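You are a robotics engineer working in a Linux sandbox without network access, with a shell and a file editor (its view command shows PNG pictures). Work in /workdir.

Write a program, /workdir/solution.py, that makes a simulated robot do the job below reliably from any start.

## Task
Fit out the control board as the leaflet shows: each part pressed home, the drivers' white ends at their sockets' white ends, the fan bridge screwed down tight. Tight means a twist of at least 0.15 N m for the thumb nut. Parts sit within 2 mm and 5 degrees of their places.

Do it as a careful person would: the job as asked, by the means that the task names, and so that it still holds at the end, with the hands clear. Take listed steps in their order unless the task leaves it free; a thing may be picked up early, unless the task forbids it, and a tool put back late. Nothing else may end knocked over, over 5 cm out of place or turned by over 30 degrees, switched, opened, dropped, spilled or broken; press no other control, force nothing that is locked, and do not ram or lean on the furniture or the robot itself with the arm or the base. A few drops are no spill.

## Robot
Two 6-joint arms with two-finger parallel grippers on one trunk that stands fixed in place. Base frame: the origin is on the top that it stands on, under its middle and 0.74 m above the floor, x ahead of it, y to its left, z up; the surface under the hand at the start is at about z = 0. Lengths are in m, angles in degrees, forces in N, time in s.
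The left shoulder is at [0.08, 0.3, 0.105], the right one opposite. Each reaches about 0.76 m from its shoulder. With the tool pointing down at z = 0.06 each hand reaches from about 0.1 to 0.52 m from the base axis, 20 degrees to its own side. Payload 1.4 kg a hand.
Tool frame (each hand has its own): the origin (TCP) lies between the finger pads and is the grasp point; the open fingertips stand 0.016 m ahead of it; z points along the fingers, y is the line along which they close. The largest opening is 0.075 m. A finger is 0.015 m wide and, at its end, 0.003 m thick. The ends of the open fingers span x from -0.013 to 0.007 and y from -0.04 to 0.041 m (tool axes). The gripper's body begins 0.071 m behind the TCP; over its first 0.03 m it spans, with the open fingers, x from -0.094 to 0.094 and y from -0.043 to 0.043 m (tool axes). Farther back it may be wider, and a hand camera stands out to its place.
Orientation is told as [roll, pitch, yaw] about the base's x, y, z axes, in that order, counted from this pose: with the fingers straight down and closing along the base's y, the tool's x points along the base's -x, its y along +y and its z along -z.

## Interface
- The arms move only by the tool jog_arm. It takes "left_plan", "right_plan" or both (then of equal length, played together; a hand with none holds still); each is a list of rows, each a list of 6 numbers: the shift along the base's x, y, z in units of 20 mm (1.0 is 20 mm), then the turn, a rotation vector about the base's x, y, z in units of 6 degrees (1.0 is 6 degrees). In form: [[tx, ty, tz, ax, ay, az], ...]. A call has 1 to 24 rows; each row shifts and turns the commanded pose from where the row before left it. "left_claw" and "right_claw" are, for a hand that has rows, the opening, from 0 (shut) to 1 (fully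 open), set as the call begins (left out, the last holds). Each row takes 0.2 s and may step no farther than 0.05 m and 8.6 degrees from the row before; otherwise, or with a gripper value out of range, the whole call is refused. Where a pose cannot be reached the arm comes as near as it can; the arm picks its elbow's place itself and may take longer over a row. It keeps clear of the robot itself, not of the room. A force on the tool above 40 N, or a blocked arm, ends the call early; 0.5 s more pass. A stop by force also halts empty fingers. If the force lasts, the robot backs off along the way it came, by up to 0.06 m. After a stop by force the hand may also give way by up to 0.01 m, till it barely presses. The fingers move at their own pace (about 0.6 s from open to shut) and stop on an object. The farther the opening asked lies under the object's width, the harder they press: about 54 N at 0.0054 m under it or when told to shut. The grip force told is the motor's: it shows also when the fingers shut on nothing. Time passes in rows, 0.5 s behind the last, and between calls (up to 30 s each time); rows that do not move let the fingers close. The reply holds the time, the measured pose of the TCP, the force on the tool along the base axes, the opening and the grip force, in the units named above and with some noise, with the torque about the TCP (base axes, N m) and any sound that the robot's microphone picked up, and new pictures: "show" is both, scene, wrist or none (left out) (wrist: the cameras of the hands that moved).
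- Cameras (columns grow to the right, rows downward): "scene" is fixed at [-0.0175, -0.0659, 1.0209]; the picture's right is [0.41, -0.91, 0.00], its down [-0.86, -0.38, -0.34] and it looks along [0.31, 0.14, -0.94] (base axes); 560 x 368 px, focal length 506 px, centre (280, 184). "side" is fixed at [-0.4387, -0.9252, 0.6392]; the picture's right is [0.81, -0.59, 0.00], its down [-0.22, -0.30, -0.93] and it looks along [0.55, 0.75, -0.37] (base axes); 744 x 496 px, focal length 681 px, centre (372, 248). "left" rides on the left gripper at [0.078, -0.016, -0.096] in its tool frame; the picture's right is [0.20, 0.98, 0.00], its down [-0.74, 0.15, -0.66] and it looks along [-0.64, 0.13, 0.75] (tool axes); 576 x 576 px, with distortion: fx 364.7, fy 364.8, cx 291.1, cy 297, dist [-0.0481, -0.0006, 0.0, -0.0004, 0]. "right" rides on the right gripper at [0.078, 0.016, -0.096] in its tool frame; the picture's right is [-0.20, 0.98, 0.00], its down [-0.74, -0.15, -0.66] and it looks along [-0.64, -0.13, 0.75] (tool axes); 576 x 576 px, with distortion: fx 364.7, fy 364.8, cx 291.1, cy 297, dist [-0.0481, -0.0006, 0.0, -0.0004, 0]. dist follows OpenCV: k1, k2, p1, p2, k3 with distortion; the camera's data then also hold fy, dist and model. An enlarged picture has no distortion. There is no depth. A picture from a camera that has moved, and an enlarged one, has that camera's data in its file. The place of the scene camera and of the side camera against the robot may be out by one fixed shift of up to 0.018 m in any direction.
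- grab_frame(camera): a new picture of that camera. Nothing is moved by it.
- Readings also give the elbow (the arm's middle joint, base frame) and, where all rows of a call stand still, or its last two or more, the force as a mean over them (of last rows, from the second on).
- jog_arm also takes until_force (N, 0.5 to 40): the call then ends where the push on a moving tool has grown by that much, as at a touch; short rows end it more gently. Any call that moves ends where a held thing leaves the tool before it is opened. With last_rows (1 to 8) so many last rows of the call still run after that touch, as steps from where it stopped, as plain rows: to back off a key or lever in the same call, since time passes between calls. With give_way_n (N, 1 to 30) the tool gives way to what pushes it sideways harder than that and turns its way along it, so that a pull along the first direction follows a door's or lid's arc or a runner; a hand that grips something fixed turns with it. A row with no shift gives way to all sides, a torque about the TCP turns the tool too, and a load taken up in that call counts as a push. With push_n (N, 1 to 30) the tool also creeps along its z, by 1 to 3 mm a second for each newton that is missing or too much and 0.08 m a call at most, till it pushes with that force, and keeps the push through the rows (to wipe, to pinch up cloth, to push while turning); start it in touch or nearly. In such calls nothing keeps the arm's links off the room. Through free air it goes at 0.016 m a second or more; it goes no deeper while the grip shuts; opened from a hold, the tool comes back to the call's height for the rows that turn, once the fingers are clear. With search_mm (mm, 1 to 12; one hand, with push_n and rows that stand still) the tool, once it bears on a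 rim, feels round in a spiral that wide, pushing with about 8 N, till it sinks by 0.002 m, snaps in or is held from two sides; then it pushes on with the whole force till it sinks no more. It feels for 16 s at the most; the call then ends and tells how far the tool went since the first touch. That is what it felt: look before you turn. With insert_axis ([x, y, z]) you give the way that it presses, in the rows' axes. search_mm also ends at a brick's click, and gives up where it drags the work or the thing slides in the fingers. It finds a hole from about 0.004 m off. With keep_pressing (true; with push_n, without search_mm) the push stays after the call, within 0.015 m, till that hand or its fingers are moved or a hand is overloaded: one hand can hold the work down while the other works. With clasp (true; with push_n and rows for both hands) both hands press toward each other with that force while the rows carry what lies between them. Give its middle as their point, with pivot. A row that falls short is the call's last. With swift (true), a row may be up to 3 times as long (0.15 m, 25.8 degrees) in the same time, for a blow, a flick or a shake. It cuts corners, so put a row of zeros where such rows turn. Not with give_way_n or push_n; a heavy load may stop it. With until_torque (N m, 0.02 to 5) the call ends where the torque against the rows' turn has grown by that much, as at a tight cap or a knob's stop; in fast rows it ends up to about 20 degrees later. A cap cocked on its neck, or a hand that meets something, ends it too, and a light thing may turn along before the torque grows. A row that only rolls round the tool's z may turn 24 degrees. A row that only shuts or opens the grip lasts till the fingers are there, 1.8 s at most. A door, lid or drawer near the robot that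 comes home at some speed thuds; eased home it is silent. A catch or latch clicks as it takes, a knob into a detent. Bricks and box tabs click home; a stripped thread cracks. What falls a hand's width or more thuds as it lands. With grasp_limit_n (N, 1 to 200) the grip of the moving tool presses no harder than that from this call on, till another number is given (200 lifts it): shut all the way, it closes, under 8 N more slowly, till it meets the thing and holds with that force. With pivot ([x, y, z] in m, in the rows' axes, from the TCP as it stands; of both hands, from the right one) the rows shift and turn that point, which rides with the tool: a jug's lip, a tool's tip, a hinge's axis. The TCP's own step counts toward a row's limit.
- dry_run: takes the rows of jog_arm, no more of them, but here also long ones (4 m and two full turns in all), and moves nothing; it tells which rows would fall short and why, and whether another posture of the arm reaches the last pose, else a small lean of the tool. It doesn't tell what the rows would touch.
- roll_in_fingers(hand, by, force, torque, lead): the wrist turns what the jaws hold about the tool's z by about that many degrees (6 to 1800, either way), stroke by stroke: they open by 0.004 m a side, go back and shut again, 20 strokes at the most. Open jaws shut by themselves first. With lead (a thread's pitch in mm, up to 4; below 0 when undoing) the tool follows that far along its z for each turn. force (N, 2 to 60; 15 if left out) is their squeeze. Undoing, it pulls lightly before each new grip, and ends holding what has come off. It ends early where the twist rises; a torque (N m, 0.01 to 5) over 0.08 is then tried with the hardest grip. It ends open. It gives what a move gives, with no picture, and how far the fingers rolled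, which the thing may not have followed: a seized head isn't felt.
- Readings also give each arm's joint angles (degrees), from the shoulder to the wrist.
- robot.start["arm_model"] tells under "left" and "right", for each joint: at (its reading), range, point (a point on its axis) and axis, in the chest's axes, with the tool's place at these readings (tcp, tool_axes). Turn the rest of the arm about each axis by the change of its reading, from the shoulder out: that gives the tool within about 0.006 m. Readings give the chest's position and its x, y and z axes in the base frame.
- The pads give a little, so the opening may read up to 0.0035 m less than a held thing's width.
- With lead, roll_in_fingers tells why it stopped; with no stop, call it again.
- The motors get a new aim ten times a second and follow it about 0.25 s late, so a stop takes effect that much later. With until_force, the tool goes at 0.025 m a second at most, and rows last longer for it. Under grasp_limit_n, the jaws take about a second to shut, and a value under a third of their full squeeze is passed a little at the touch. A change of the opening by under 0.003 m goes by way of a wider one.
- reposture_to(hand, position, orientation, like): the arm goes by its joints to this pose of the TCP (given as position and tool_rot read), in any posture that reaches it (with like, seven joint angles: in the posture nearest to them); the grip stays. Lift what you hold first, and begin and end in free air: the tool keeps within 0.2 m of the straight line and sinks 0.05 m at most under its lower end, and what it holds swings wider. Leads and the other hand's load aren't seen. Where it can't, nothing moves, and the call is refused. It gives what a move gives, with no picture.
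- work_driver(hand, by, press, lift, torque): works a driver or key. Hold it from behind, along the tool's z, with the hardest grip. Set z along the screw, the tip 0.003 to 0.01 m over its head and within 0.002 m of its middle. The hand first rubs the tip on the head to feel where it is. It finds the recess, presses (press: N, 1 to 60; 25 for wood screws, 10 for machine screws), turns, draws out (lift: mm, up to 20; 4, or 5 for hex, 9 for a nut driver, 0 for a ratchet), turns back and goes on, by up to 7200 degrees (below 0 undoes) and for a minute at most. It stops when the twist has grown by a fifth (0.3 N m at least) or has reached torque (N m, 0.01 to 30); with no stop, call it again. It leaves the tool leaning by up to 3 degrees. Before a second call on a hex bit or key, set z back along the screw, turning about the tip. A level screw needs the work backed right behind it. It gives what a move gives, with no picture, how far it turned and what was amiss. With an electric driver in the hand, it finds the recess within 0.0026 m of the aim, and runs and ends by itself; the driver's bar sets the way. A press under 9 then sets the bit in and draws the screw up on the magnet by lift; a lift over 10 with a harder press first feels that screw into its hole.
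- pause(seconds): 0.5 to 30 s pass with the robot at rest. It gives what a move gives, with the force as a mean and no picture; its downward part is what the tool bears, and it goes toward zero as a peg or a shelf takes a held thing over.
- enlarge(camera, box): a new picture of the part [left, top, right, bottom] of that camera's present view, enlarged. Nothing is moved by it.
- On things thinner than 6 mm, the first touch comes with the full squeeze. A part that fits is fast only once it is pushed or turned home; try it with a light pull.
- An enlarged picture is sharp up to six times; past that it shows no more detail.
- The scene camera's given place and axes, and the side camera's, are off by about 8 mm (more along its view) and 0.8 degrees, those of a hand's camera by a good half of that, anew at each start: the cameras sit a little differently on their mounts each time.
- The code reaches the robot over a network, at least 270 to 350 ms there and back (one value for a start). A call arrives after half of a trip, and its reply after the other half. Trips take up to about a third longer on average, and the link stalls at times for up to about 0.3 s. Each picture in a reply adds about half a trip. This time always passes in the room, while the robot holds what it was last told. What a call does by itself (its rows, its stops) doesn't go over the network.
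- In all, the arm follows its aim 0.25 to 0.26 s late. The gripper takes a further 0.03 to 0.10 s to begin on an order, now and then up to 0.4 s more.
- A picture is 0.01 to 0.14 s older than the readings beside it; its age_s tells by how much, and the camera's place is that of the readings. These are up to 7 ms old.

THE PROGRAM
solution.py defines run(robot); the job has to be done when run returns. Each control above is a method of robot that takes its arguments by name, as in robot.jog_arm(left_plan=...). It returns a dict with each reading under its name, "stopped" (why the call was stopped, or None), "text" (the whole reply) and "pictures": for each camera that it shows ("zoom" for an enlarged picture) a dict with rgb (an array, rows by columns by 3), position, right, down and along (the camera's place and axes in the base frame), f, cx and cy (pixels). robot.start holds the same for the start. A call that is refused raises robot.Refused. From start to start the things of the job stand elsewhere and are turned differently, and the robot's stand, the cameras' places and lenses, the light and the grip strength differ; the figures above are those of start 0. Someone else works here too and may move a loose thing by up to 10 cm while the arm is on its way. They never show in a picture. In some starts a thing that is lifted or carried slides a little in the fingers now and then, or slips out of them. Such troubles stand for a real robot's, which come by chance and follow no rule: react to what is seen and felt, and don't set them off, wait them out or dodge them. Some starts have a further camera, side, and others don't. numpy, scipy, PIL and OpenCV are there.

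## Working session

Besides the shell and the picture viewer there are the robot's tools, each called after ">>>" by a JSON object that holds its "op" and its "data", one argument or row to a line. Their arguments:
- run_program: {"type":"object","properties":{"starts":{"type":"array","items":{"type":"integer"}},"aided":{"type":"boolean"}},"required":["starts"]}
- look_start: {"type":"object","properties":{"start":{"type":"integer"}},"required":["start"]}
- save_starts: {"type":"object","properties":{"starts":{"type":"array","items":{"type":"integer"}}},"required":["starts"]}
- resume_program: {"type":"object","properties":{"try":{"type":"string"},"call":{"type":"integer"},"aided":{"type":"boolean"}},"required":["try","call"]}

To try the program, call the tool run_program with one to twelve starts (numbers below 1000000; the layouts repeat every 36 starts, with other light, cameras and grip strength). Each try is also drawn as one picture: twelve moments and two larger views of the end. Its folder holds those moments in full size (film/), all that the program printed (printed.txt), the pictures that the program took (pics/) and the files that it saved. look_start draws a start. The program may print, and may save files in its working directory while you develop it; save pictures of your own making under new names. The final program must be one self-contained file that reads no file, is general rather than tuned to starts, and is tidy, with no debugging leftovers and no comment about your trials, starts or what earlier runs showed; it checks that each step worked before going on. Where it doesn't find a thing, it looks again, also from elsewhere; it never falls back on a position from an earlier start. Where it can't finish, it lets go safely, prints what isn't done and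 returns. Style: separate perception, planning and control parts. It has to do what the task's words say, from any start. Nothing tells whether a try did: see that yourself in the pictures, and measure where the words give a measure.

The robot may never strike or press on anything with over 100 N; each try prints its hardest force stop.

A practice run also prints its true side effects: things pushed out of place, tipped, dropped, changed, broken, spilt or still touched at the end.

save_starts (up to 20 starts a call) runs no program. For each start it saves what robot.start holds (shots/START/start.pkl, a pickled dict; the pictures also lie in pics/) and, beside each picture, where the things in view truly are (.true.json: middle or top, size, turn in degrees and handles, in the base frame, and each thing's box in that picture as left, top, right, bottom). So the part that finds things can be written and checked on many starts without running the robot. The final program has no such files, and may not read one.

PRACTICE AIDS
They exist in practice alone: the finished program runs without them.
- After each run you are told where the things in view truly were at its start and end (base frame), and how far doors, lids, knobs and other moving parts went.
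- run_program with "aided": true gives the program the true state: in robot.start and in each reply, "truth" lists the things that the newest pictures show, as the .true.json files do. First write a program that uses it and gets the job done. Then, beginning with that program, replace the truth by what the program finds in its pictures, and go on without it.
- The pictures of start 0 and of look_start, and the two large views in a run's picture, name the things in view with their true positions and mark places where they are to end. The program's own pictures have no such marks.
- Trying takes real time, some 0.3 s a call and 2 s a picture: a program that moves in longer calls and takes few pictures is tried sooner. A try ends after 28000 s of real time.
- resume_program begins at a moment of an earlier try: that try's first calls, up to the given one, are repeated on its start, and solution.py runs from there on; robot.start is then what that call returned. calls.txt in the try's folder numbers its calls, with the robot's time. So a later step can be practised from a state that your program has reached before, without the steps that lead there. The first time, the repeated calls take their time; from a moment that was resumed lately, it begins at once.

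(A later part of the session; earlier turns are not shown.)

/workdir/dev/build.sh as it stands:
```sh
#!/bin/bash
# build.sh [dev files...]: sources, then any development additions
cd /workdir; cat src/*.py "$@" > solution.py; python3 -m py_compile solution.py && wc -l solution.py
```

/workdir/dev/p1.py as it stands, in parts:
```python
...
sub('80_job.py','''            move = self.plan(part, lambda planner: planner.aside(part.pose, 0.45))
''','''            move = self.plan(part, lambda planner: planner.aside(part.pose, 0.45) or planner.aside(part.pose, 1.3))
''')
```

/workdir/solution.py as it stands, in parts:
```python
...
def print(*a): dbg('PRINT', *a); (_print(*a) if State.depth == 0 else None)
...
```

```bash
cd /workdir && sed -i 's/planner.aside(part.pose, 0.45) or planner.aside(part.pose, 1.3))/planner.aside(part.pose, 0.45))/' src/80_job.py && grep -n "0.45" src/80_job.py; grep -n "marks" src/70_eyes.py | cut -c1-80; cat src/00_head.py src/10_geometry.py src/15_kinematics.py src/20_models.py
```

```text
114:            move = self.plan(part, lambda planner: planner.aside(part.pose, 0.45))
238:        marks = [(BOARD, self.bench.board)] + [(BRIDGE.shape, part.pose) for
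239:        for shape, where in marks if arm.load else marks[::-1]:
"""Fits out the control board: drivers, fuses, relay, plugs, fan bridge and thumb nuts.

Sections: geometry, models of the things, perception, planning, control, the job.
Lengths are in mm and angles in degrees; a pose is a 4 x 4 matrix.
"""
import itertools
import os
from contextlib import suppress
from copy import copy
from dataclasses import dataclass, replace
from functools import lru_cache

os.environ.setdefault("OPENBLAS_NUM_THREADS", "1")

import cv2
import numpy as np
from numpy.lib.stride_tricks import sliding_window_view
from scipy.spatial.transform import Rotation

cv2.setNumThreads(1)


# ======================================================================================
# Geometry
# ======================================================================================

EX, EY, EZ = np.eye(3)


def unit(v):
    return v / (np.linalg.norm(v, axis=-1, keepdims=True) + 1e-12)


def rot(vector):
    """Rotation matrix of a rotation vector in degrees."""
    return cv2.Rodrigues(np.radians(np.asarray(vector, float)))[0]


def rotvec(matrix):
    return Rotation.from_matrix(matrix[:3, :3]).as_rotvec(degrees=True)


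def angle_between(a, b):
    return float(np.degrees(np.arccos(np.clip(unit(a) @ unit(b), -1, 1))))


def rot_between(a, b):
    """The smallest rotation that takes direction a to direction b."""
    axis = np.cross(a, b)
    if np.linalg.norm(axis) < 1e-9:
        axis = np.cross(a, EY if abs(a[1]) < 0.9 else EX)
    return rot(unit(axis) * angle_between(a, b))


def pose(position=(0, 0, 0), rotation=None):
    out = np.eye(4)
    out[:3, 3] = position
    if rotation is not None:
        out[:3, :3] = rotation
    return out


def inv(T):
    return pose(-T[:3, :3].T @ T[:3, 3], T[:3, :3].T)


def apply(T, points):
    return np.asarray(points, float) @ T[:3, :3].T + T[:3, 3]


def shifted(T, offset):
    return pose(T[:3, 3] + offset, T[:3, :3])


def nudged(T, step):
    """T shifted by step[:3] and turned about its own origin by step[3:]."""
    return pose(T[:3, 3] + step[:3], rot(step[3:]) @ T[:3, :3])


def difference(A, B):
    """The step with which nudged(B, step) is A."""
    return np.r_[A[:3, 3] - B[:3, 3], rotvec(A[:3, :3] @ B[:3, :3].T)]


def pose_gap(A, B):
    """Distance and angle between two poses."""
    step = difference(A, B)
    return float(np.linalg.norm(step[:3])), float(np.linalg.norm(step[3:]))


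class Solid:
    """A convex prism: a polygon drawn out along one axis from lo to hi, where it may end smaller.

    Its edges are rounded by `radius`; a `decal` is a flat marking, of which only the outline
    shows; `fine` marks detail that is left out of coarse searches.
    """

    def __init__(self, polygon, axis, lo, hi, material, radius=0.0, decal=False, fine=False, ending=None):
        count = len(polygon)
        self.corners = np.zeros((2 * count, 3))
        self.corners[:, [k for k in range(3) if k != axis]] = np.r_[polygon, polygon if ending is None else ending]
        self.corners[:, axis] = np.repeat([lo, hi], count)
        first, last = self.corners[:count], self.corners[count:]
        sides = unit(np.cross(np.roll(first, -1, axis=0) - first, last - first))
        sides *= np.sign(np.sum(sides * (first - self.corners.mean(0)), axis=1))[:, None]
        self.normals = np.r_[sides, np.outer([-1, 1], np.eye(3)[axis] * np.sign(hi - lo))]
        self.offsets = (self.normals @ self.corners.T).max(axis=1)
        # An edge is: two corners, two faces, and whether the surface is smooth across it.
        self.edges = [(count + i, count + (i + 1) % count, i, count + 1, 0) for i in range(count)]
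        if not decal:
            self.edges += [(i, (i + 1) % count, i, count, 0) for i in range(count)]
            self.edges += [(i, count + i, (i - 1) % count, i, int(count > 8)) for i in range(count)]
        self.material, self.radius, self.decal, self.fine = material, radius, decal, fine


def rectangle(u, v, width, height):
    return [(u + a * width / 2, v + b * height / 2) for a, b in ((-1, -1), (1, -1), (1, 1), (-1, 1))]


def circle(u, v, diameter, sides=16, phase=0.0):
    angles = np.radians(phase) + np.arange(sides) * 2 * np.pi / sides
    return np.c_[u + diameter / 2 * np.cos(angles), v + diameter / 2 * np.sin(angles)]


def block(x, y, width, depth, bottom, top, material, **options):
    return Solid(rectangle(x, y, width, depth), 2, bottom, top, material, **options)


def marking(polygon, axis, level, outward, material, **options):
    return Solid(polygon, axis, level, level + 0.03 * outward, material, decal=True, **options)


class Shape:
    """A rigid thing made of solids, ready for casting rays and for tracing its edges.

    A `crispness` under 1 stands for edges that are ragged or faint even in a good picture.
    """

    def __init__(self, solids, crispness=1.0):
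        self.solids, self.crispness = solids, crispness
        most = max(len(s.normals) for s in solids)
        self.faces_each = most
        self.normals = np.zeros((len(solids), most, 3))
        self.offsets = np.ones((len(solids), most))
        ends, faces, flags = [], [], []
        for i, s in enumerate(solids):
            self.normals[i, :len(s.normals)] = s.normals
            self.offsets[i, :len(s.normals)] = s.offsets
            edges = np.array(s.edges)
            ends.append(s.corners[edges[:, :2]])
            faces.append(edges[:, 2:4] + i * most)
            flags.append(np.c_[edges[:, 4], np.tile([s.radius, s.decal, s.fine], (len(edges), 1))])
        self.ends, self.edge_faces, flags = (np.concatenate(v) for v in (ends, faces, flags))
        self.smooth, self.decal, self.fine = (flags[:, k] > 0 for k in (0, 2, 3))
        self.radius = flags[:, 1]
        self.face_normals = self.normals.reshape(-1, 3)
        self.face_offsets = self.offsets.ravel()
        self.face_materials = np.repeat([MATERIAL_INDEX[s.material] for s in solids], most)
        self.lo = np.array([s.corners.min(0) for s in solids])
        self.hi = np.array([s.corners.max(0) for s in solids])
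        pick = np.array(list(itertools.product((False, True), repeat=3)))
        self.boxes = np.where(pick, self.hi[:, None], self.lo[:, None])
        self.corners = np.concatenate([s.corners for s in solids if not s.decal])
        self.centre = (self.lo.min(0) + self.hi.max(0)) / 2
        self.reach = np.linalg.norm(self.corners - self.centre, axis=1).max()

    def cast(self, in_camera, slopes):
        """First face (-1: none) and its depth on each ray (x/z, y/z) of the camera."""
        face, depth = np.full(len(slopes), -1), np.full(len(slopes), np.inf)
        boxes = apply(in_camera, self.boxes)
        flat = boxes[..., :2] / np.maximum(boxes[..., 2:], 1.0)
        lo, hi = flat.min(1), flat.max(1)
        x, y = slopes[:, :1], slopes[:, 1:]
        ray, solid = np.nonzero((x > lo[:, 0]) & (x < hi[:, 0]) & (y > lo[:, 1]) & (y < hi[:, 1]))
        if not len(ray):
            return face, depth
        eye = inv(in_camera)[:3, 3]
        directions = np.c_[slopes, np.ones(len(slopes))] @ in_camera[:3, :3]
        rate = np.einsum("pfk,pk->pf", self.normals[solid], directions[ray]) + 1e-12
        reach = (self.offsets - self.normals @ eye)[solid] / rate
        entries = np.where(rate < 0, reach, -np.inf)
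        first, near = entries.argmax(1), entries.max(1)
        hits = np.flatnonzero((near > 0) & (near < np.where(rate > 0, reach, np.inf).min(1)))
        hits = hits[np.argsort(-near[hits])]
        face[ray[hits]] = solid[hits] * self.faces_each + first[hits]
        depth[ray[hits]] = near[hits]
        return face, depth

    def edge_points(self, edge, share, eye):
        """Points on edges as seen from the eye; rounded edges lie a little inside."""
        start, end = self.ends[edge, 0], self.ends[edge, 1]
        points = start + (end - start) * share[:, None]
        normals = self.face_normals[self.edge_faces[edge]]
        both = normals.sum(1)
        grazing = unit(np.cross(end - start, points - eye))
        grazing *= np.sign(np.sum(grazing * both, axis=1))[:, None]
        crease = (np.einsum("pfk,pk->pf", normals, eye - points) > 0).all(1)
        return points + self.radius[edge, None] * (np.where(crease[:, None], unit(both), grazing) - both)


class Kinematics:
    """The six joints of one arm in closed form."""

    def __init__(self, model, chest):
        moving = [i for i, (lo, hi) in enumerate(model["range"]) if hi - lo > 5]
        self.at, self.range = np.array(model["at"])[moving], np.array(model["range"])[moving]
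        self.points = (np.array(model["point"])[moving] + chest) * 1000
        self.axes = unit(np.array(model["axis"], float)[moving])
        self.tool = pose((np.array(model["tcp"]) + chest) * 1000, Rotation.from_matrix(np.array(model["tool_axes"]).T).as_matrix())
        P, A = self.points, self.axes
        wrist = P[4] + A[4] * ((P[5] - P[4]) @ A[4])
        self.wrist = apply(inv(self.tool), wrist)
        self.base = np.array([P[0, 0], P[0, 1], P[1, 2]])
        self.shoulder = np.linalg.norm((P[1] - P[0])[:2])
        self.upper, self.fore, self.hand = (np.linalg.norm(v) for v in (P[2] - P[1], P[3] - P[2], wrist - P[3]))
        raw = self._angles(self.tool)
        side = np.array([-np.sin(raw[0]), np.cos(raw[0]), 0])
        self.sign = np.sign([A[0, 2], *(A[1:4] @ side), A[4] @ np.cross(side, EZ), A[5] @ self.tool[:3, 2]])
        self.zero = self.at - self.sign * np.degrees(raw)

    def _angles(self, tools):
        R = tools[..., :3, :3]
        wrist = tools[..., :3, 3] + R @ self.wrist - self.base
        heading = np.arctan2(wrist[..., 1], wrist[..., 0])
        out = np.stack([np.cos(heading), np.sin(heading), 0 * heading], -1)
        along = R[..., 2]
        lean = np.arcsin(np.clip(along[..., 1] * out[..., 0] - along[..., 0] * out[..., 1], -1, 1))
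        dip = np.arctan2(-along[..., 2], np.sum(along * out, -1))
        dip = np.where(dip < -np.pi / 2, dip + 2 * np.pi, dip)
        r = np.sum(wrist * out, -1) - self.shoulder - self.hand * np.cos(dip)
        h = wrist[..., 2] + self.hand * np.sin(dip)
        fold = (r * r + h * h - self.upper ** 2 - self.fore ** 2) / (2 * self.upper * self.fore)
        elbow = np.arccos(np.where(np.abs(fold) <= 1, fold, np.nan))
        shoulder = -np.arctan2(h, r) - np.arctan2(self.fore * np.sin(elbow), self.upper + self.fore * fold)
        up = out * np.sin(dip)[..., None] + EZ * np.cos(dip)[..., None]
        roll = np.arctan2(np.sum(up * R[..., 1], -1), -np.sum(up * R[..., 0], -1))
        return np.stack([heading, shoulder, elbow, dip - shoulder - elbow, lean, roll], -1)

    def joints(self, tools):
        """Joint angles for one tool pose or a stack of them; nan where out of reach."""
        return self.zero + self.sign * np.degrees(self._angles(tools))

    def margin(self, q):
        """Degrees that the joints keep from their limits (negative: out of reach)."""
        return np.nan_to_num(np.minimum(q - self.range[:, 0], self.range[:, 1] - q).min(-1), nan=-99.0)

    def chain(self, q):
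        """A point on each joint's axis, each axis, and the tool pose."""
        T, points, axes = np.eye(4), [], []
        for point, axis, angle in zip(self.points, self.axes, q - self.at):
            points.append(apply(T, point))
            axes.append(T[:3, :3] @ axis)
            turn = rot(axis * angle)
            T = T @ pose(point - turn @ point, turn)
        return np.array(points), np.array(axes), T @ self.tool

    def forward(self, q):
        return self.chain(q)[2]

    def jacobian(self, q, point):
        """Shift of a point that rides with the tool, and the tool's turn, per degree of each joint."""
        points, axes, _ = self.chain(q)
        return np.r_[np.radians(np.cross(axes, point - points)).T, axes.T]

    def limbs(self, tools):
        """Shoulder, elbow, forearm's end, wrist and wrist motor for a stack of tool poses."""
        heading, shoulder, elbow, bend = np.moveaxis(self._angles(tools)[..., :4, None], -2, 0)
        out = np.cos(heading) * EX + np.sin(heading) * EY
        dips = [shoulder, shoulder + elbow, shoulder + elbow + bend, shoulder + elbow + bend - np.pi / 2]
        links = [length * (out * np.cos(dip) - EZ * np.sin(dip))
                 for length, dip in zip((self.upper, self.fore, self.hand, 45.0), dips)]
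        return np.cumsum(np.stack([self.base + self.shoulder * out] + links, -2), axis=-2)


# ======================================================================================
# Models of the things
# ======================================================================================
# A part's frame has its origin in the plane on which it sits when home, z up, -y to the front.
# The board's frame has its origin on the printed face, x to the right and y to the back.

MATERIALS = {  # colour, rank of brightness
    "ground": ((100, 103, 110), 2), "black": ((45, 45, 47), 1), "slot": ((12, 12, 12), -1),
    "white": ((225, 225, 218), 4), "metal": ((185, 187, 190), 3), "brass": ((170, 130, 45), 2),
    "blue": ((30, 75, 175), 2), "gold": ((200, 135, 30), 2), "sky": ((40, 125, 205), 2),
    "red": ((210, 35, 35), 2), "yellow": ((230, 170, 25), 3), "green": ((60, 150, 75), 3),
    "orange": ((230, 110, 30), 3), "pcb": ((25, 105, 55), 2), "tan": ((200, 150, 90), 3),
    "pink": ((232, 150, 165), 3),
}
MATERIAL_INDEX = {name: i for i, name in enumerate(MATERIALS)}
HUES = unit(np.array([colour for colour, _ in MATERIALS.values()], float))
SHADE_RANK = np.array([rank for _, rank in MATERIALS.values()])

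BOARD_HEIGHT = 15.6
DRIVER_X, PLUG_X, FUSE_X, RELAY_X, POST_X = (-45, -15, 15, 45), (-68, -36), (-3, 30), 66, (-76, 76)
BACK_ROW, FRONT_ROW = 30, -28
POST_TOP, STUD_TOP, PLATE = 31, 43, 4


def blade(middle, width, length, bevel=1.0):
    half = width / 2
    side = [(half, 0), (half, bevel - length), (half - 0.8 * bevel, -length)]
    return [(middle + u, v) for u, v in side] + [(middle - u, v) for u, v in side[::-1]]


def lettering(lines, level, width):
    """Strokes of print along polylines."""
    strokes = []
    for line in lines:
        for a, b in zip(np.array(line[:-1]), np.array(line[1:])):
            aside = unit(b - a)[::-1] * [width / 2, -width / 2]
            strokes.append(marking([a - aside, b - aside, b + aside, a + aside], 2, level, 1, "black", fine=True))
    return strokes


def driver_solids(colour):
    solids = [block(0, 0, 15.2, 20.4, 0, 2.45, "black"), block(0, 0, 15.2, 20.4, 2.45, 4.05, colour),
              block(0, -8.05, 15.2, 4.3, 4.05, 9, "white", radius=0.3), block(0, 2.3, 14, 14.6, 4.05, 7, colour)]
    solids += [block((k - 2.5) * 2.55, 2.3, 1.25, 14.6, 7, 17, colour, fine=0 < k < 5) for k in range(6)]
    return solids + [block(x, (k - 3.5) * 2.54, 0.75, 0.75, -6, 0, "brass", fine=0 < k < 7)
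                     for x in (-6.35, 6.35) for k in range(8)]


def plug_solids():
    solids = [block(0, 0, 17.1, 11.9, 0, 15, "green", radius=0.5)]
    solids += [Solid(blade(x, width, 7.9), 1, -3.45, 3.45, "green") for x, width in ((-3.66, 6.5), (4.38, 4.5))]
    for x in (-3.8, 3.8):
        solids += [marking(rectangle(x, 1, 4.55, 5.1), 2, 15, 1, "black"),
                   Solid(circle(x, 9.05, 4.3), 1, -5.95, -6.45, "metal"),
                   marking(rectangle(x, 9.05, 4.1, 0.8), 1, -6.45, -1, "black", fine=True)]
    return solids


def relay_solids():
    two = np.array([(-4.55, 2.4), (-4.1, 3.0), (-3.3, 3.0), (-2.85, 2.3), (-4.6, 0.25), (-2.45, 0.25)])
    nought = circle(-1.0, -2.65, 2.0, 8, 22.5) * [0.92, 1.5] + [-0.1, 1.32]
    text = [two + [0, 1.05], two + [0, -4.3], np.r_[nought, nought[:1]],
            [(-0.4, 1.05), (-0.4, 4.3), (-2.0, 1.95), (0.35, 1.95)], [(2.1, 4.35), (3.35, 1.1), (4.6, 4.35)],
            [(2.1, -4.3), (3.35, -1.0), (4.6, -4.3)], [(2.6, -3.2), (4.1, -3.2)]]
    return ([block(0, 0, 22.6, 15.2, 0, 25.1, "yellow", radius=0.9)] + lettering(text, 25.2, 0.6)
            + [Solid(blade(0, 6.4, 9, 1.2), 0, x - 0.4, x + 0.4, "metal") for x in (-8, 2.4, 7.4)])


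def fuse_solids(colour):
    solids = [block(0, 0, 18.55, 4.2, 0, 10.3, colour, radius=0.4), block(0, 0, 19.1, 4.9, 10.3, 12.4, colour, radius=0.4)]
    return solids + [Solid(blade(x, 5.3, 6.5), 1, -0.35, 0.35, "metal") for x in (-4.65, 4.65)]


def nut_solids():
    return [Solid(circle(0, 0, 11.6, 24), 2, 0, 10.4, "metal"), Solid(circle(0, 0, 22.9, 32), 2, 10.4, 21.2, "metal"),
            marking(circle(0, 0, 21.1, 32), 2, 22, 1, "white"), marking(circle(0, 0, 5.9), 2, 22.03, 1, "black"),
            marking(circle(0, 0, 5.9), 2, 0, -1, "black")]


def bridge_solids():
    solids = [block(0, 0, 172, 44.2, 0, PLATE + 0.2, "orange", radius=0.5)]
    for side in (-1, 1):
        x = 24 * side
        solids += [marking(circle(76 * side, 0, 6.6), 2, PLATE + 0.2, 1, "black"), block(x, 0, 39.7, 39.7, PLATE, 14, "black"),
                   marking(circle(x, 0, 17.1, 24), 2, 14, 1, "white")]
        solids += [marking(circle(x + a, b, 4.5, 12), 2, 14.3, 1, "metal", fine=True) for a in (-16, 16) for b in (-16, 16)]
    return solids


def board_solids():
    def socket(x, y, width, depth, height, material, holes, inside="slot"):
        return [block(x, y, width, depth, 0, height, material)] + [
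            marking(rectangle(x + at, y, *size), 2, height, 1, inside, fine=True) for at, *size in holes]

    solids = [block(0, 3, 180, 114.6, -1.6, 0, "pcb"), block(0, 3, 196, 124, -BOARD_HEIGHT, 6 - BOARD_HEIGHT, "pcb", radius=2)]
    for x in DRIVER_X:
        solids += socket(x, BACK_ROW, 18.9, 24, 8.5, "black", [(-6.35, 3.1, 20.85), (6.35, 3.1, 20.85)])
        solids += [block(x, BACK_ROW - 13.27, 18.9, 2.55, 0, 8.45, "white"), Solid(circle(x, 54, 6.35), 2, 0, 7.5, "metal", radius=0.4)]
    for x in PLUG_X:
        solids += socket(x, FRONT_ROW, 18.9, 12.9, 10, "green", [(-3.66, 8.6, 9.1), (4.44, 6.6, 9.1)], "pcb")
    for x in FUSE_X:
        solids += socket(x, FRONT_ROW, 21.3, 7.3, 10, "black", [(-4.65, 7.7, 3.3), (4.65, 7.7, 3.3)])
    solids += socket(RELAY_X, FRONT_ROW, 24.1, 16.9, 11, "black", [(x, 3.3, 8.9) for x in (-8, 2.4, 7.4)])
    for x in POST_X:
        solids += [Solid(circle(x, BACK_ROW, 10, 6, 30), 2, 0, POST_TOP, "brass"),
                   Solid(circle(x, BACK_ROW, 5.05), 2, POST_TOP, STUD_TOP - 1.1, "metal"),
                   marking(circle(x, BACK_ROW, 3.1), 2, STUD_TOP, 1, "white"), marking(circle(np.sign(x) * 94.1, 3, 6), 2, -8, 1, "metal")]
        solids += [marking(circle(np.sign(x) * 85, y, 5), 2, 1.6, 1, "metal") for y in (-49, 55)]
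    for first, count in ((-80, 11), (32, 9)):
        for k, y in itertools.product(range(count), (0, -9)):
            solids += [block(first + 6 * k, y, 3.4, 1.7, 0, 0.63, "metal", fine=True),
                       marking(rectangle(first + 6 * k, y, 2.14, 1.7), 2, 0.63, 1, "tan" if y and k % 2 == 0 else "black", fine=True)]
    return solids + [block(0, -3, 14, 14, 0, 1.3, "black"), block(0, -3, 17, 12.2, 0, 0.6, "metal"),
                     block(0, -3, 12.2, 17, 0, 0.6, "metal"), block(18.1, -3, 10.3, 4, 0, 2.9, "metal", radius=1)]


def stand_solids():
    solids = [block(0, 0, 140, 96, 0, 5, "metal", radius=1)]
    for x, y, width, depth, top in ((-46, 24, 27, 16.5, 16), (0, 24, 24.3, 10.3, 13.5), (46, 24, 24.3, 10.3, 13.5),
                                    (-26, -24, 23, 16.5, 15), (26, -24, 23, 16.5, 15)):
        solids += [block(x, y, width, depth, 5, top, "metal"), marking(rectangle(x, y, width - 8, depth - 8), 2, top, 1, "black")]
    return solids


@dataclass(eq=False)
class Kind:
    """A sort of part.

    Each of its `holds` is a pair of faces for the fingers: the heading of the line across them, their
    distance apart, their length, and their lower and upper edges. `pins` is how far the part goes into
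    its place, `turns` are the turns about z that leave it the same, `rests` the axes that may point
    up when it is set down, and `leans` the angles from straight above at which it may be gripped.
    `leeway` tells how closely it has to be lined up with its place: shift, tilt and turn.
    """
    name: str
    shape: Shape
    colour: str
    holds: tuple
    pins: float
    turns: tuple = (0,)
    rests: tuple = (EZ, EX, -EX, EY, -EY)
    leans: range = range(-180, 180, 5)
    leeway: tuple = (0.3, 1.6, 1.2)


BLUE_DRIVER, GOLD_DRIVER = (Kind(f"{colour} driver", Shape(driver_solids(colour)), colour,
                                 ((0, 15.2, 19, 0, 14), (90, 20.4, 15, 0, 9)), 6) for colour in ("blue", "gold"))
BLUE_FUSE, RED_FUSE = (Kind(f"{name} fuse", Shape(fuse_solids(colour)), colour, ((0, 19.1, 4.6, 0, 12.4), (90, 4.9, 18, 0, 12.4)),
                            6.5, (0, 180), (rot(3 * EX) @ EY, rot(-3 * EX) @ -EY)) for name, colour in (("blue", "sky"), ("red", "red")))
RELAY = Kind("relay", Shape(relay_solids()), "yellow", ((0, 22.6, 14, 0, 25), (90, 15.2, 21, 0, 25)), 9)
PLUG = Kind("plug", Shape(plug_solids()), "green", ((0, 17.1, 11.5, 0, 15), (90, 12.4, 16, 0, 15)), 7.9)
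BRIDGE = Kind("fan bridge", Shape(bridge_solids()), "orange", ((90, 44.2, 30, 0, 6),), STUD_TOP - POST_TOP,
              (0, 180), (EZ,), range(-30, 31, 5), (0.55, 0.8, 0.35))
NUT = Kind("thumb nut", Shape(nut_solids(), 0.72), None, ((90, 22.8, 4, 10.5, 21.5), (90, 11.6, 4, 0, 10.4)), STUD_TOP - POST_TOP - PLATE,
           tuple(range(0, 360, 15)), (EZ, EX, -EX), range(-180, 180, 10), (0.3, 1.6, 9))
SMALL_KINDS = (BLUE_DRIVER, GOLD_DRIVER, RELAY, PLUG, BLUE_FUSE, RED_FUSE, NUT)
BOARD, STAND, PAD = Shape(board_solids()), Shape(stand_solids()), Shape([block(0, 0, 124, 96, 0, 5, "pink", radius=1)])

# The leaflet's steps in their order: what goes where on the board.
STEPS = (
    [(f"driver {name}", kind, (x, BACK_ROW, 8.5)) for name, kind, x in
     zip(("X", "Y", "Z", "FEED"), 3 * [BLUE_DRIVER] + [GOLD_DRIVER], DRIVER_X)],
    [("15 A fuse", BLUE_FUSE, (FUSE_X[0], FRONT_ROW, 10)), ("10 A fuse", RED_FUSE, (FUSE_X[1], FRONT_ROW, 10))],
    [("relay", RELAY, (RELAY_X, FRONT_ROW, 11))] + [(f"{name} plug", PLUG, (x, FRONT_ROW, 10)) for name, x in zip(("BED", "HEAD"), PLUG_X)],
    [("fan bridge", BRIDGE, (0, BACK_ROW, POST_TOP))],
    [(f"{name} nut", NUT, (x, BACK_ROW, POST_TOP + PLATE)) for name, x in zip(("left", "right"), POST_X)],
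)

# Sections of a finger in the tool's frame: z, back and front x, inner and outer y beyond half the opening.
FINGER = np.array([(16, -6.1, 4.5, 0, 1.8), (14.5, -6.3, 6.2, 0, 2.65), (3.15, -16.9, 5.7, 0.1, 5.06),
                   (-10.7, -28.8, 5.8, 0.75, 7.44), (-27, -44.1, 7.4, 1.8, 12.2), (-47, -76, 7.3, 3.0, 20.5),
                   (-52, -94, 7.3, 3.2, 21.8), (-69, -94, 7.3, 3.2, 21.8)])
FINGER_CORNERS = np.array([(-6.3, 0, 15.5), (6.2, 0, 15), (4.5, 0, 16), (-6.1, 0, 16)])
FULL_OPENING = 75.0


@lru_cache(maxsize=None)
def gripper_shape(opening):
    solids = [block(-44, 0, 100, 90, -90, -69, "black")]
    for side in (-1, 1):
        sections = [[(x, side * (opening / 2 + y)) for x, y in ((back, inner), (front, inner), (front, outer), (back, outer))]
                    for _, back, front, inner, outer in FINGER]
        solids += [Solid(sections[i], 2, FINGER[i, 0], FINGER[i + 1, 0], "black", ending=sections[i + 1]) for i in range(len(FINGER) - 1)]
    return Shape(solids)
```

```bash
cd /workdir && cat src/40_calibration.py; sed -n '1,/^class Bench/p' src/46_bench.py
```

```text
# ======================================================================================
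# Perception: where the board, the hands and their cameras truly are
# ======================================================================================

class ArmModel:
    """The true pose of a tool and its camera, given the joint readings.

    The errors are, in groups of six: the joints' zeros, their gains, their play, their sag,
    the pose of the arm's foot, and the pose of the camera on the hand.
    """
    USUAL = np.r_[np.zeros(12), -0.15, np.full(5, -0.04), np.zeros(18)]
    SPREAD = np.r_[1.2, 2, 2, 4, 2.5, 3.5, np.full(6, 0.35), np.full(6, 0.03), np.full(6, 0.4),
                   6, 6, 5, 0.6, 0.6, 0.05, 4, 4, 8, 0.5, 0.5, 0.5]

    def __init__(self, kinematics, told_mount):
        self.kinematics, self.told_mount = kinematics, told_mount
        self.adopt(self.USUAL.copy())

    def adopt(self, errors):
        self.errors = errors
        foot = pose(self.kinematics.base)
        self.foot = nudged(foot, errors[24:30]) @ inv(foot)
        self.mount = self.told_mount @ pose(errors[30:33], rot(errors[33:]))

    def terms(self, q, play):
        """What each joint's zero, gain, play and sag are multiplied by."""
        weight = apply(self.kinematics.forward(q), (-35, 0, -85))
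        levers = np.degrees(self.kinematics.jacobian(q, weight)[2]) / 200
        return np.array([np.ones(6), (q - (0, 20, 90, 40, 90, 0)) / 100, play, levers])

    def bent(self, q, terms):
        return q + np.sum(self.errors[:24].reshape(4, 6) * terms, axis=0)

    def tool(self, q, play=np.zeros(6)):
        return self.foot @ self.kinematics.forward(self.bent(q, self.terms(q, play)))

    def rough_joints(self, tools):
        """Readings for a stack of true tool poses, to within a degree."""
        return self.kinematics.joints(inv(self.foot) @ tools) - self.errors[:6]

    def joints(self, tool, play=np.zeros(6)):
        q = self.rough_joints(tool)
        return q if np.isnan(q).any() else 2 * q + self.errors[:6] - self.bent(q, self.terms(q, play))

    def sensitivity(self, q, terms, point):
        """The camera's pose, and how a point that rides with it moves with each error."""
        bent = self.bent(q, terms)
        camera = self.foot @ self.kinematics.forward(bent) @ self.mount
        joints = self.kinematics.jacobian(bent, apply(inv(self.foot), point))
        columns = [joints * row for row in terms]
        return camera, np.hstack(columns + [rigid_jacobian(pose(self.kinematics.base), point), rigid_jacobian(camera, point)])


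def rigid_jacobian(frame, point):
    """Shift of a point and turn, per mm along and per degree about the axes of a frame that carries it."""
    axes = frame[:3, :3]
    return np.block([[axes, np.radians(np.cross(axes.T, point - frame[:3, 3])).T], [np.zeros((3, 3)), axes]])


class Calibration:
    """Finds the board's place and both arms' errors together from their views of the board."""

    def __init__(self, models):
        self.models, self.board, self.sightings, self.mounts = models, None, [], {}
        spreads = np.r_[100, 100, 30, np.concatenate([m.SPREAD for m in models])]
        self.prior = np.diag(spreads ** -2.0)
        self.information = self.prior

    def columns(self, model):
        first = 3 + len(model.SPREAD) * self.models.index(model)
        return np.r_[0:3, first:first + len(model.SPREAD)]

    def jacobian(self, model, q, terms):
        """The camera's pose, and how the board's pose as seen by it depends on the unknowns."""
        camera, by_errors = model.sensitivity(q, terms, self.board[:3, 3])
        J = np.zeros((6, len(self.prior)))
        J[:, self.columns(model)] = np.hstack([-np.eye(6)[:, [0, 1, 5]], by_errors])
        joints = by_errors[:, :6]
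        return camera, J, joints @ joints.T * 0.04 ** 2 + np.linalg.inv(belief(0.2, 0.04))

    def doubt(self, model, q):
        """Covariance of the board's pose as it would be seen from these joints."""
        _, J, noise = self.jacobian(model, q, model.terms(q, np.zeros(6)))
        return J @ np.linalg.solve(self.information, J.T) + noise

    def add_mount(self, model, fit):
        """Takes in a fit of the gripper's own shape, made in the tool's frame."""
        mount = inv(fit.pose) @ model.mount
        to_mount = rigid_jacobian(model.mount, np.zeros(3))
        covariance = np.linalg.inv(fit.information) + np.linalg.inv(belief(0.4, 0.4))
        self.mounts[model] = (mount, to_mount.T @ np.linalg.solve(covariance, to_mount))
        self.solve()

    def add_board(self, model, q, play, camera, fit):
        if self.board is None:
            self.board = pose((*fit.pose[:2, 3], BOARD_HEIGHT), rot(EZ * heading_of(fit.pose)))
        self.sightings.append((model, q, model.terms(q, play), inv(camera) @ fit.pose, np.linalg.inv(fit.information)))
        self.solve()

    def solve(self):
        for sweep in range(4):
            gradient = self.prior @ np.r_[np.zeros(3), np.concatenate([m.errors - m.USUAL for m in self.models])]
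            self.information = self.prior.copy()
            for model, (mount, weight) in self.mounts.items():
                columns, own = self.columns(model)[-6:], inv(mount) @ model.mount
                self.information[np.ix_(columns, columns)] += weight
                gradient[columns] += weight @ np.r_[own[:3, 3], rotvec(own)]
            for model, q, terms, seen, covariance in self.sightings:
                camera, J, noise = self.jacobian(model, q, terms)
                miss, weight = difference(camera @ seen, self.board), np.linalg.inv(covariance + noise)
                if sweep >= 2:
                    weight = weight / (1 + miss @ weight @ miss / 30)
                self.information += J.T @ weight @ J
                gradient += J.T @ weight @ miss
            step = -np.linalg.solve(self.information, gradient)
            if self.board is not None:
                self.board = nudged(self.board, np.r_[step[:2], 0, 0, 0, step[2]])
            for model in self.models:
                model.adopt(model.errors + step[self.columns(model)[3:]])


def heading_of(T):
    return float(np.degrees(np.arctan2(T[1, 0], T[0, 0])))


def patches_of(mask, brush):
    """Outlines of the patches in a mask, with their holes filled and what is thinner than the brush cut off."""
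    mask = cv2.morphologyEx(np.uint8(mask), cv2.MORPH_CLOSE, np.ones((5, 5)))
    cv2.drawContours(mask, cv2.findContours(mask, cv2.RETR_EXTERNAL, cv2.CHAIN_APPROX_SIMPLE)[0], -1, 1, cv2.FILLED)
    mask = cv2.morphologyEx(mask, cv2.MORPH_OPEN, cv2.getStructuringElement(cv2.MORPH_ELLIPSE, (int(brush) | 1,) * 2))
    return [contour[:, 0] for contour in cv2.findContours(mask, cv2.RETR_EXTERNAL, cv2.CHAIN_APPROX_SIMPLE)[0]]


def rectangle_round(points):
    """Pose and sides of the least rectangle round points that lie level; x runs along its long side."""
    middle, sides, turn = cv2.minAreaRect(np.float32(points[:, :2]))
    return pose((*middle, points[0, 2]), rot(EZ * (turn + 90 * (sides[1] > sides[0])))), np.array(sorted(sides)[::-1])


def board_by_colour(view, near):
    """Rough poses of the board, from the green patch of about its size that lies nearest to a point."""
    image = view.blurred(1.0)
    green = image[..., 1] - np.maximum(image[..., 0], image[..., 2]) > 0.08 * image[..., 1] + 4
    patches = [rectangle_round(view.on_level(outline, 8.0)) for outline in patches_of(green, 10 * view.f / view.depth(near))]
    patches = [where for where, sides in patches if 130 < sides[0] < 290 and 60 < sides[1] < 190]
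    patches.sort(key=lambda where: np.linalg.norm(where[:3, 3] - near))
    return [where @ pose((0, 0, BOARD_HEIGHT - 8), rot(EZ * turn)) for where in patches[:1] for turn in (0, 180)]


def find_board(view, guesses, doubt, blockers):
    """The board's pose in a view, or None; the first of the guesses is in doubt by so many mm."""
    loose, eye = belief(25, 6), view.camera[:3, 3]

    def searched():
        for guess, scale in itertools.product(guesses, (1, 0.96, 1.04, 0.92, 1.08)):
            rotations = [rot(EZ * turn) @ guess[:3, :3] for turn in range(-9, 10, 3)]
            yield from search_shape(view, BOARD, None, eye + (apply(guess, BOARD.centre) - eye) * scale, rotations, 48, blockers)

    for starts in (guesses[:int(doubt < 30)], searched()):
        fits = [fit_shape(view, BOARD, start, loose, reach=10, blockers=blockers, quick=True) for start in starts]
        if fits:
            best = fit_shape(view, BOARD, max(fits, key=lambda fit: fit.evidence).pose, loose, reach=3, blockers=blockers)
            if best.support > 0.6:
                return best
    return None


# ======================================================================================
# Perception: maps of the bench
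# ======================================================================================

CELL = 2.0
CELLS = np.stack(np.meshgrid(np.arange(0, 720, CELL), np.arange(-540, 540, CELL), indexing="ij"), -1)
NOWHERE = np.zeros(CELLS.shape[:2], bool)
WORK_AREA = (CELLS[..., 0] > 50) & (CELLS[..., 0] < 590) & (np.abs(CELLS[..., 1]) < 384)


def at_level(height):
    return np.dstack([CELLS, np.full(NOWHERE.shape, float(height))])


def cell_of(points):
    """Row and column of the cells under points."""
    return tuple(np.clip(((points[..., k] - CELLS[0, 0, k]) / CELL + 0.5).astype(int), 0, NOWHERE.shape[k] - 1) for k in (0, 1))


def distance_to(mask):
    return np.minimum(cv2.distanceTransform(np.uint8(~mask), cv2.DIST_L2, 5), 1000) * CELL


def grown(mask, by):
    return distance_to(mask) <= by if by > 0 else distance_to(~mask) > -by


def hull_of(points):
    corners = cv2.convexHull(np.int32((points[:, :2] - CELLS[0, 0])[:, ::-1] / CELL + 0.5))
    return cv2.fillConvexPoly(np.zeros(NOWHERE.shape, np.uint8), corners, 1) > 0


def regions_of(mask, least):
    """The connected regions of a mask that are larger than so many mm2."""
    _, labels, stats, _ = cv2.connectedComponentsWithStats(np.uint8(mask), connectivity=4)
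    return [labels == k for k in np.flatnonzero(stats[:, cv2.CC_STAT_AREA] * CELL ** 2 > least) if k]


def union(masks):
    return np.any([NOWHERE, *masks], axis=0)


def clear_pixels(view, blockers):
    """A mask, a sixth of the picture's size, of where the view isn't blocked."""
    grid = np.stack(np.meshgrid(*(np.arange(0, size, 6.0) for size in view.size)), -1)
    clear = ~view.hidden(grid.reshape(-1, 2), np.inf, blockers).reshape(grid.shape[:2])
    return cv2.erode(np.uint8(clear), np.ones((3, 3)), borderValue=0) > 0


def in_sight(view, clear, points):
    """Which points show in a view with these clear pixels, and not too slantwise."""
    columns, rows = np.moveaxis(np.clip(view.pixels(points) / 6 + 0.5, 0, len(clear) - 1).astype(int), -1, 0)
    return clear[rows, columns] & (unit(view.camera[:3, 3] - points)[..., 2] > 0.62)


class Chart:
    """A wide view redrawn as a map: what it shows, where the bench is bare, and where leaflets stand."""

    def __init__(self, view, hand, body):
        self.view, self.blockers, self.past_hand = view, hand + body, clear_pixels(view, hand)
        self.shown = in_sight(view, self.past_hand & clear_pixels(view, body), at_level(0))
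        image = self.level(0)
        brightness, saturation = image.mean(2), np.ptp(image, axis=2) / (image.max(2) + 1)
        slope = np.sqrt(sum(np.sum(cv2.Sobel(image, cv2.CV_32F, a, 1 - a) ** 2, axis=2) for a in (0, 1)) / 3) / 8
        smooth = self.shown & (slope < 0.035 * brightness + 0.5)
        grey, warmth = smooth & (saturation < 0.25), (image[..., 0] - image[..., 2]) / (brightness + 1)
        self.ground = np.percentile(np.r_[brightness[grey], 100], 35)
        dull = (saturation < 0.58) & (brightness > 0.55 * self.ground) & (brightness < 1.4 * self.ground)
        cream = (warmth > np.percentile(np.r_[warmth[grey & dull], 0], 30) + 0.11) & (saturation < 0.42) & (brightness > 0.85 * self.ground)
        paper = grown(grown(self.shown & (cream | (brightness > 240)) & (CELLS[..., 0] > 430), 3), -3)
        self.paper = union(hull_of(CELLS[region]) for region in regions_of(grown(grown(paper, -3), 3), 3000))
        self.bare = union(regions_of(smooth & dull & ~cream & ~self.paper, 800))
        light = np.clip((brightness / self.ground - 1.1) / 0.25, 0, 1)
        pink = (image.argmin(2) == 1) & (image[..., 0] > 1.12 * image[..., 1]) & (saturation < 0.45)
        shades = {"pink": light * pink, "metal": light * (saturation < 0.3) * ~pink, "orange": likeness(image, "orange")}
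        self.shades = {material: shade * (self.shown & ~self.paper) for material, shade in shades.items()}

    def level(self, height):
        return sample(self.view.blurred(1.0), self.view.pixels(at_level(height)))

    def shadow(self, corners, height):
        """The cells at this height in whose direction the view shows a thing with these corners."""
        eye = self.view.camera[:3, 3]
        return hull_of(eye + (corners - eye) * (height - eye[2]) / np.minimum(corners[:, 2:] - eye[2], -20))

    def marks(self, cue):
        """How much each cell shows a cue (a colour, a gleam or a nut's hole), and the height at which the cells are taken."""
        if cue == "hole":
            height = NUT.shape.hi[:, 2].max()
            grey = self.level(height).mean(2)
            rings = [cv2.warpAffine(grey, np.c_[np.eye(2), offset / CELL], grey.shape[::-1]) for offset in circle(0, 0, 14, 12)]
            ring = np.min(rings, axis=0)
            return np.clip(1 - grey / (ring + 1), 0, 1) * (ring > 1.2 * self.ground), height
        image = self.level(10)
        behind = cv2.medianBlur(np.uint8(image), 25).astype(np.float32)
        apart = np.linalg.norm(image - behind, axis=2) > 0.25 * np.linalg.norm(behind, axis=2)
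        gleaming = (np.ptp(image, axis=2) < 0.25 * image.max(2)) & (image.mean(2) > behind.mean(2))
        return np.float32(gleaming if cue == "gleam" else likeness(image, cue)) * apart, 10

    def seeds(self, cue, known):
        """Points that show a cue, the likeliest first, away from known things (their corners)."""
        marks, height = self.marks(cue)
        visible = in_sight(self.view, self.past_hand, at_level(height)) & (cue in MATERIALS or grown(self.shown, 12))
        marked = (marks > 0.3) & visible & ~self.paper & ~grown(union(self.shadow(corners, height) for corners in known), 3)
        usable, seeds = grown(visible, -10) & WORK_AREA, []
        for region in regions_of(grown(marked, 2), 0):
            middle, worth = CELLS[region].mean(0), np.sum(marks[region]) * CELL ** 2
            if np.ptp(CELLS[region], axis=0).max() < 62 and usable[cell_of(middle)] and worth > (4 if cue == "hole" else 35):
                seeds.append((worth, self.view.on_level(self.view.pixels(np.r_[middle, height]), 10)))
        return [point for _, point in sorted(seeds, key=lambda seed: -seed[0])[:6]]


def top_view(shape, material, heading):
    """A pattern to match a shape by from above: positive on this material, negative round the shape."""
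    span = np.arange(-int(shape.reach / 4 + 3), int(shape.reach / 4 + 4)) * 4.0
    grid = np.stack(np.meshgrid(span, span, indexing="ij"), -1)
    face, _ = shape.cast(pose((0, 0, 1e4), rot(EX * 180)) @ pose(rotation=rot(EZ * heading)), grid.reshape(-1, 2) * (1e-4, -1e-4))
    face = face.reshape(grid.shape[:2])
    inside = (face >= 0) & (shape.face_materials[face] == MATERIAL_INDEX[material])
    other = (cv2.dilate(np.uint8(face >= 0), np.ones((5, 5))) > 0) & ~inside
    return np.float32(inside / inside.sum() - other / other.sum())


@lru_cache(maxsize=None)
def top_views(shape, material):
    return [(heading, top_view(shape, material, heading)) for heading in range(0, 180, 4)]


def flat_guesses(charts, shape, material):
    """The places and headings at which the charts together look most like a large flat thing."""
    seen = np.maximum(np.sum([chart.shown for chart in charts], axis=0), 1)
    layer = np.float32(np.sum([chart.shades[material] for chart in charts], axis=0) / seen)[::2, ::2]
    headings, patterns = zip(*top_views(shape, material))
    scores = np.array([cv2.filter2D(layer, -1, pattern, borderType=cv2.BORDER_CONSTANT) for pattern in patterns]) * WORK_AREA[::2, ::2]
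    guesses = []
    while len(guesses) < 3 and scores.max() > 0.2:
        turn, row, column = np.unravel_index(scores.argmax(), scores.shape)
        guesses.append(pose((*CELLS[2 * row, 2 * column], 0), rot(EZ * headings[turn])))
        scores[:, np.linalg.norm(CELLS[::2, ::2] - guesses[-1][:2, 3], axis=2) < 70] = 0
    return guesses


def find_flat(charts, shape, material):
    """Fits a large flat thing where the charts show its colour; None if they don't."""
    fits = []
    for guess in flat_guesses(charts, shape, material):
        footprint = hull_of(apply(guess, shape.corners))
        for chart in sorted(charts, key=lambda each: -np.sum(each.shown & footprint))[:2]:
            if np.sum(chart.shown & footprint) > 0.6 * footprint.sum():
                starts = [guess @ pose(rotation=rot(EZ * turn)) for turn in (0, 180)]
                fits += [fit_shape(chart.view, shape, start, belief((8, 8, 1), (0.4, 0.4, 5)), 8, chart.blockers) for start in starts]
    return max((fit for fit in fits if fit.support > 0.65 and fit.evidence > 90), key=lambda fit: fit.evidence, default=None)


class Terrain:
    """What may stand on the bench besides the known things: low clutter, and leaflets that lean back."""
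    HEIGHT, LEAN = 42.0, np.radians(21)

    def __init__(self):
        self.free, self.shown, self.paper = NOWHERE, NOWHERE, NOWHERE
        self.update()

    def update(self):
        clutter = grown(grown(~self.free, -5), 4)
        tall = clutter & (self.paper | ~self.shown & (CELLS[..., 0] > 470))
        self.to_clutter, self.to_tall = (distance_to(mask) - distance_to(~mask) for mask in (clutter, grown(grown(tall, -8), 8)))

    def take(self, charts, known):
        """Takes in charts, and the corners of the things that are known."""
        explained = union(chart.shadow(corners, 0) & chart.shown for chart in charts for corners in known)
        explained |= union(hull_of(corners) for corners in known)
        self.free = union([self.free, grown(explained, 8), *(chart.bare for chart in charts)])
        self.shown = union([self.shown, *(chart.shown for chart in charts)])
        self.paper = union([self.paper, *(chart.paper for chart in charts)])
        self.update()

    def gaps(self, points):
        beside, above = self.to_clutter[cell_of(points)], points[..., 2] - self.HEIGHT
        low = np.hypot(np.maximum(beside, 0), np.maximum(above, 0)) + np.minimum(np.maximum(beside, above), 0)
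        return np.minimum(low, self.to_tall[cell_of(points - EX * points[..., 2:] * np.tan(self.LEAN))] * np.cos(self.LEAN))


class Bench:
```

```bash
cd /workdir && dev/build.sh && for w in 120 130 140; do echo $w $(awk -v w=$w 'length>w' solution.py | wc -l); done; python3 -c "import black" 2>&1 | tail -1; cat > dev/lint.py <<'EOF'
import ast,re,collections,builtins
src=open('/workdir/solution.py').read(); tree=ast.parse(src)
uses=collections.Counter()
for n in ast.walk(tree):
    if isinstance(n,ast.Name) and isinstance(n.ctx,ast.Load): uses[n.id]+=1
    if isinstance(n,ast.Attribute) and isinstance(n.ctx,ast.Load): uses[n.attr]+=1
defs=[]
for n in ast.walk(tree):
    if isinstance(n,(ast.FunctionDef,ast.ClassDef)): defs.append(n.name)
    if isinstance(n,ast.alias): defs.append((n.asname or n.name).split('.')[0])
    if isinstance(n,ast.Attribute) and isinstance(n.ctx,ast.Store): defs.append(n.attr)
    if isinstance(n,ast.Name) and isinstance(n.ctx,ast.Store): defs.append(n.id)
    if isinstance(n,ast.arg): defs.append(n.arg)
print('unused',sorted({d for d in defs if not uses[d] and not d.startswith('_')}))
names={n.id for n in ast.walk(tree) if isinstance(n,ast.Name) and isinstance(n.ctx,ast.Load)}
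print('undefined',sorted(names-set(defs)-set(dir(builtins))))
for f in ast.walk(tree):
    if isinstance(f,ast.FunctionDef):
        st={n.id for n in ast.walk(f) if isinstance(n,ast.Name) and isinstance(n.ctx,ast.Store)}|{a.arg for a in f.args.args}
        ld={n.id for n in ast.walk(f) if isinstance(n,ast.Name) and isinstance(n.ctx,ast.Load)}
        if st-ld-{'_','self'}: print(f.name,st-ld-{'_','self'})
for m in re.findall(r'"(\w+)": \(\(',src): 
    if src.count('"%s"'%m)<2: print('material',m)
EOF
python3 dev/lint.py
```

```text
2729 solution.py
120 109
130 40
140 5
ModuleNotFoundError: No module named 'black'
unused ['spread']
undefined ['refusal', 'setback']
insert {'part'}
slip_on {'floor'}
material ground
```

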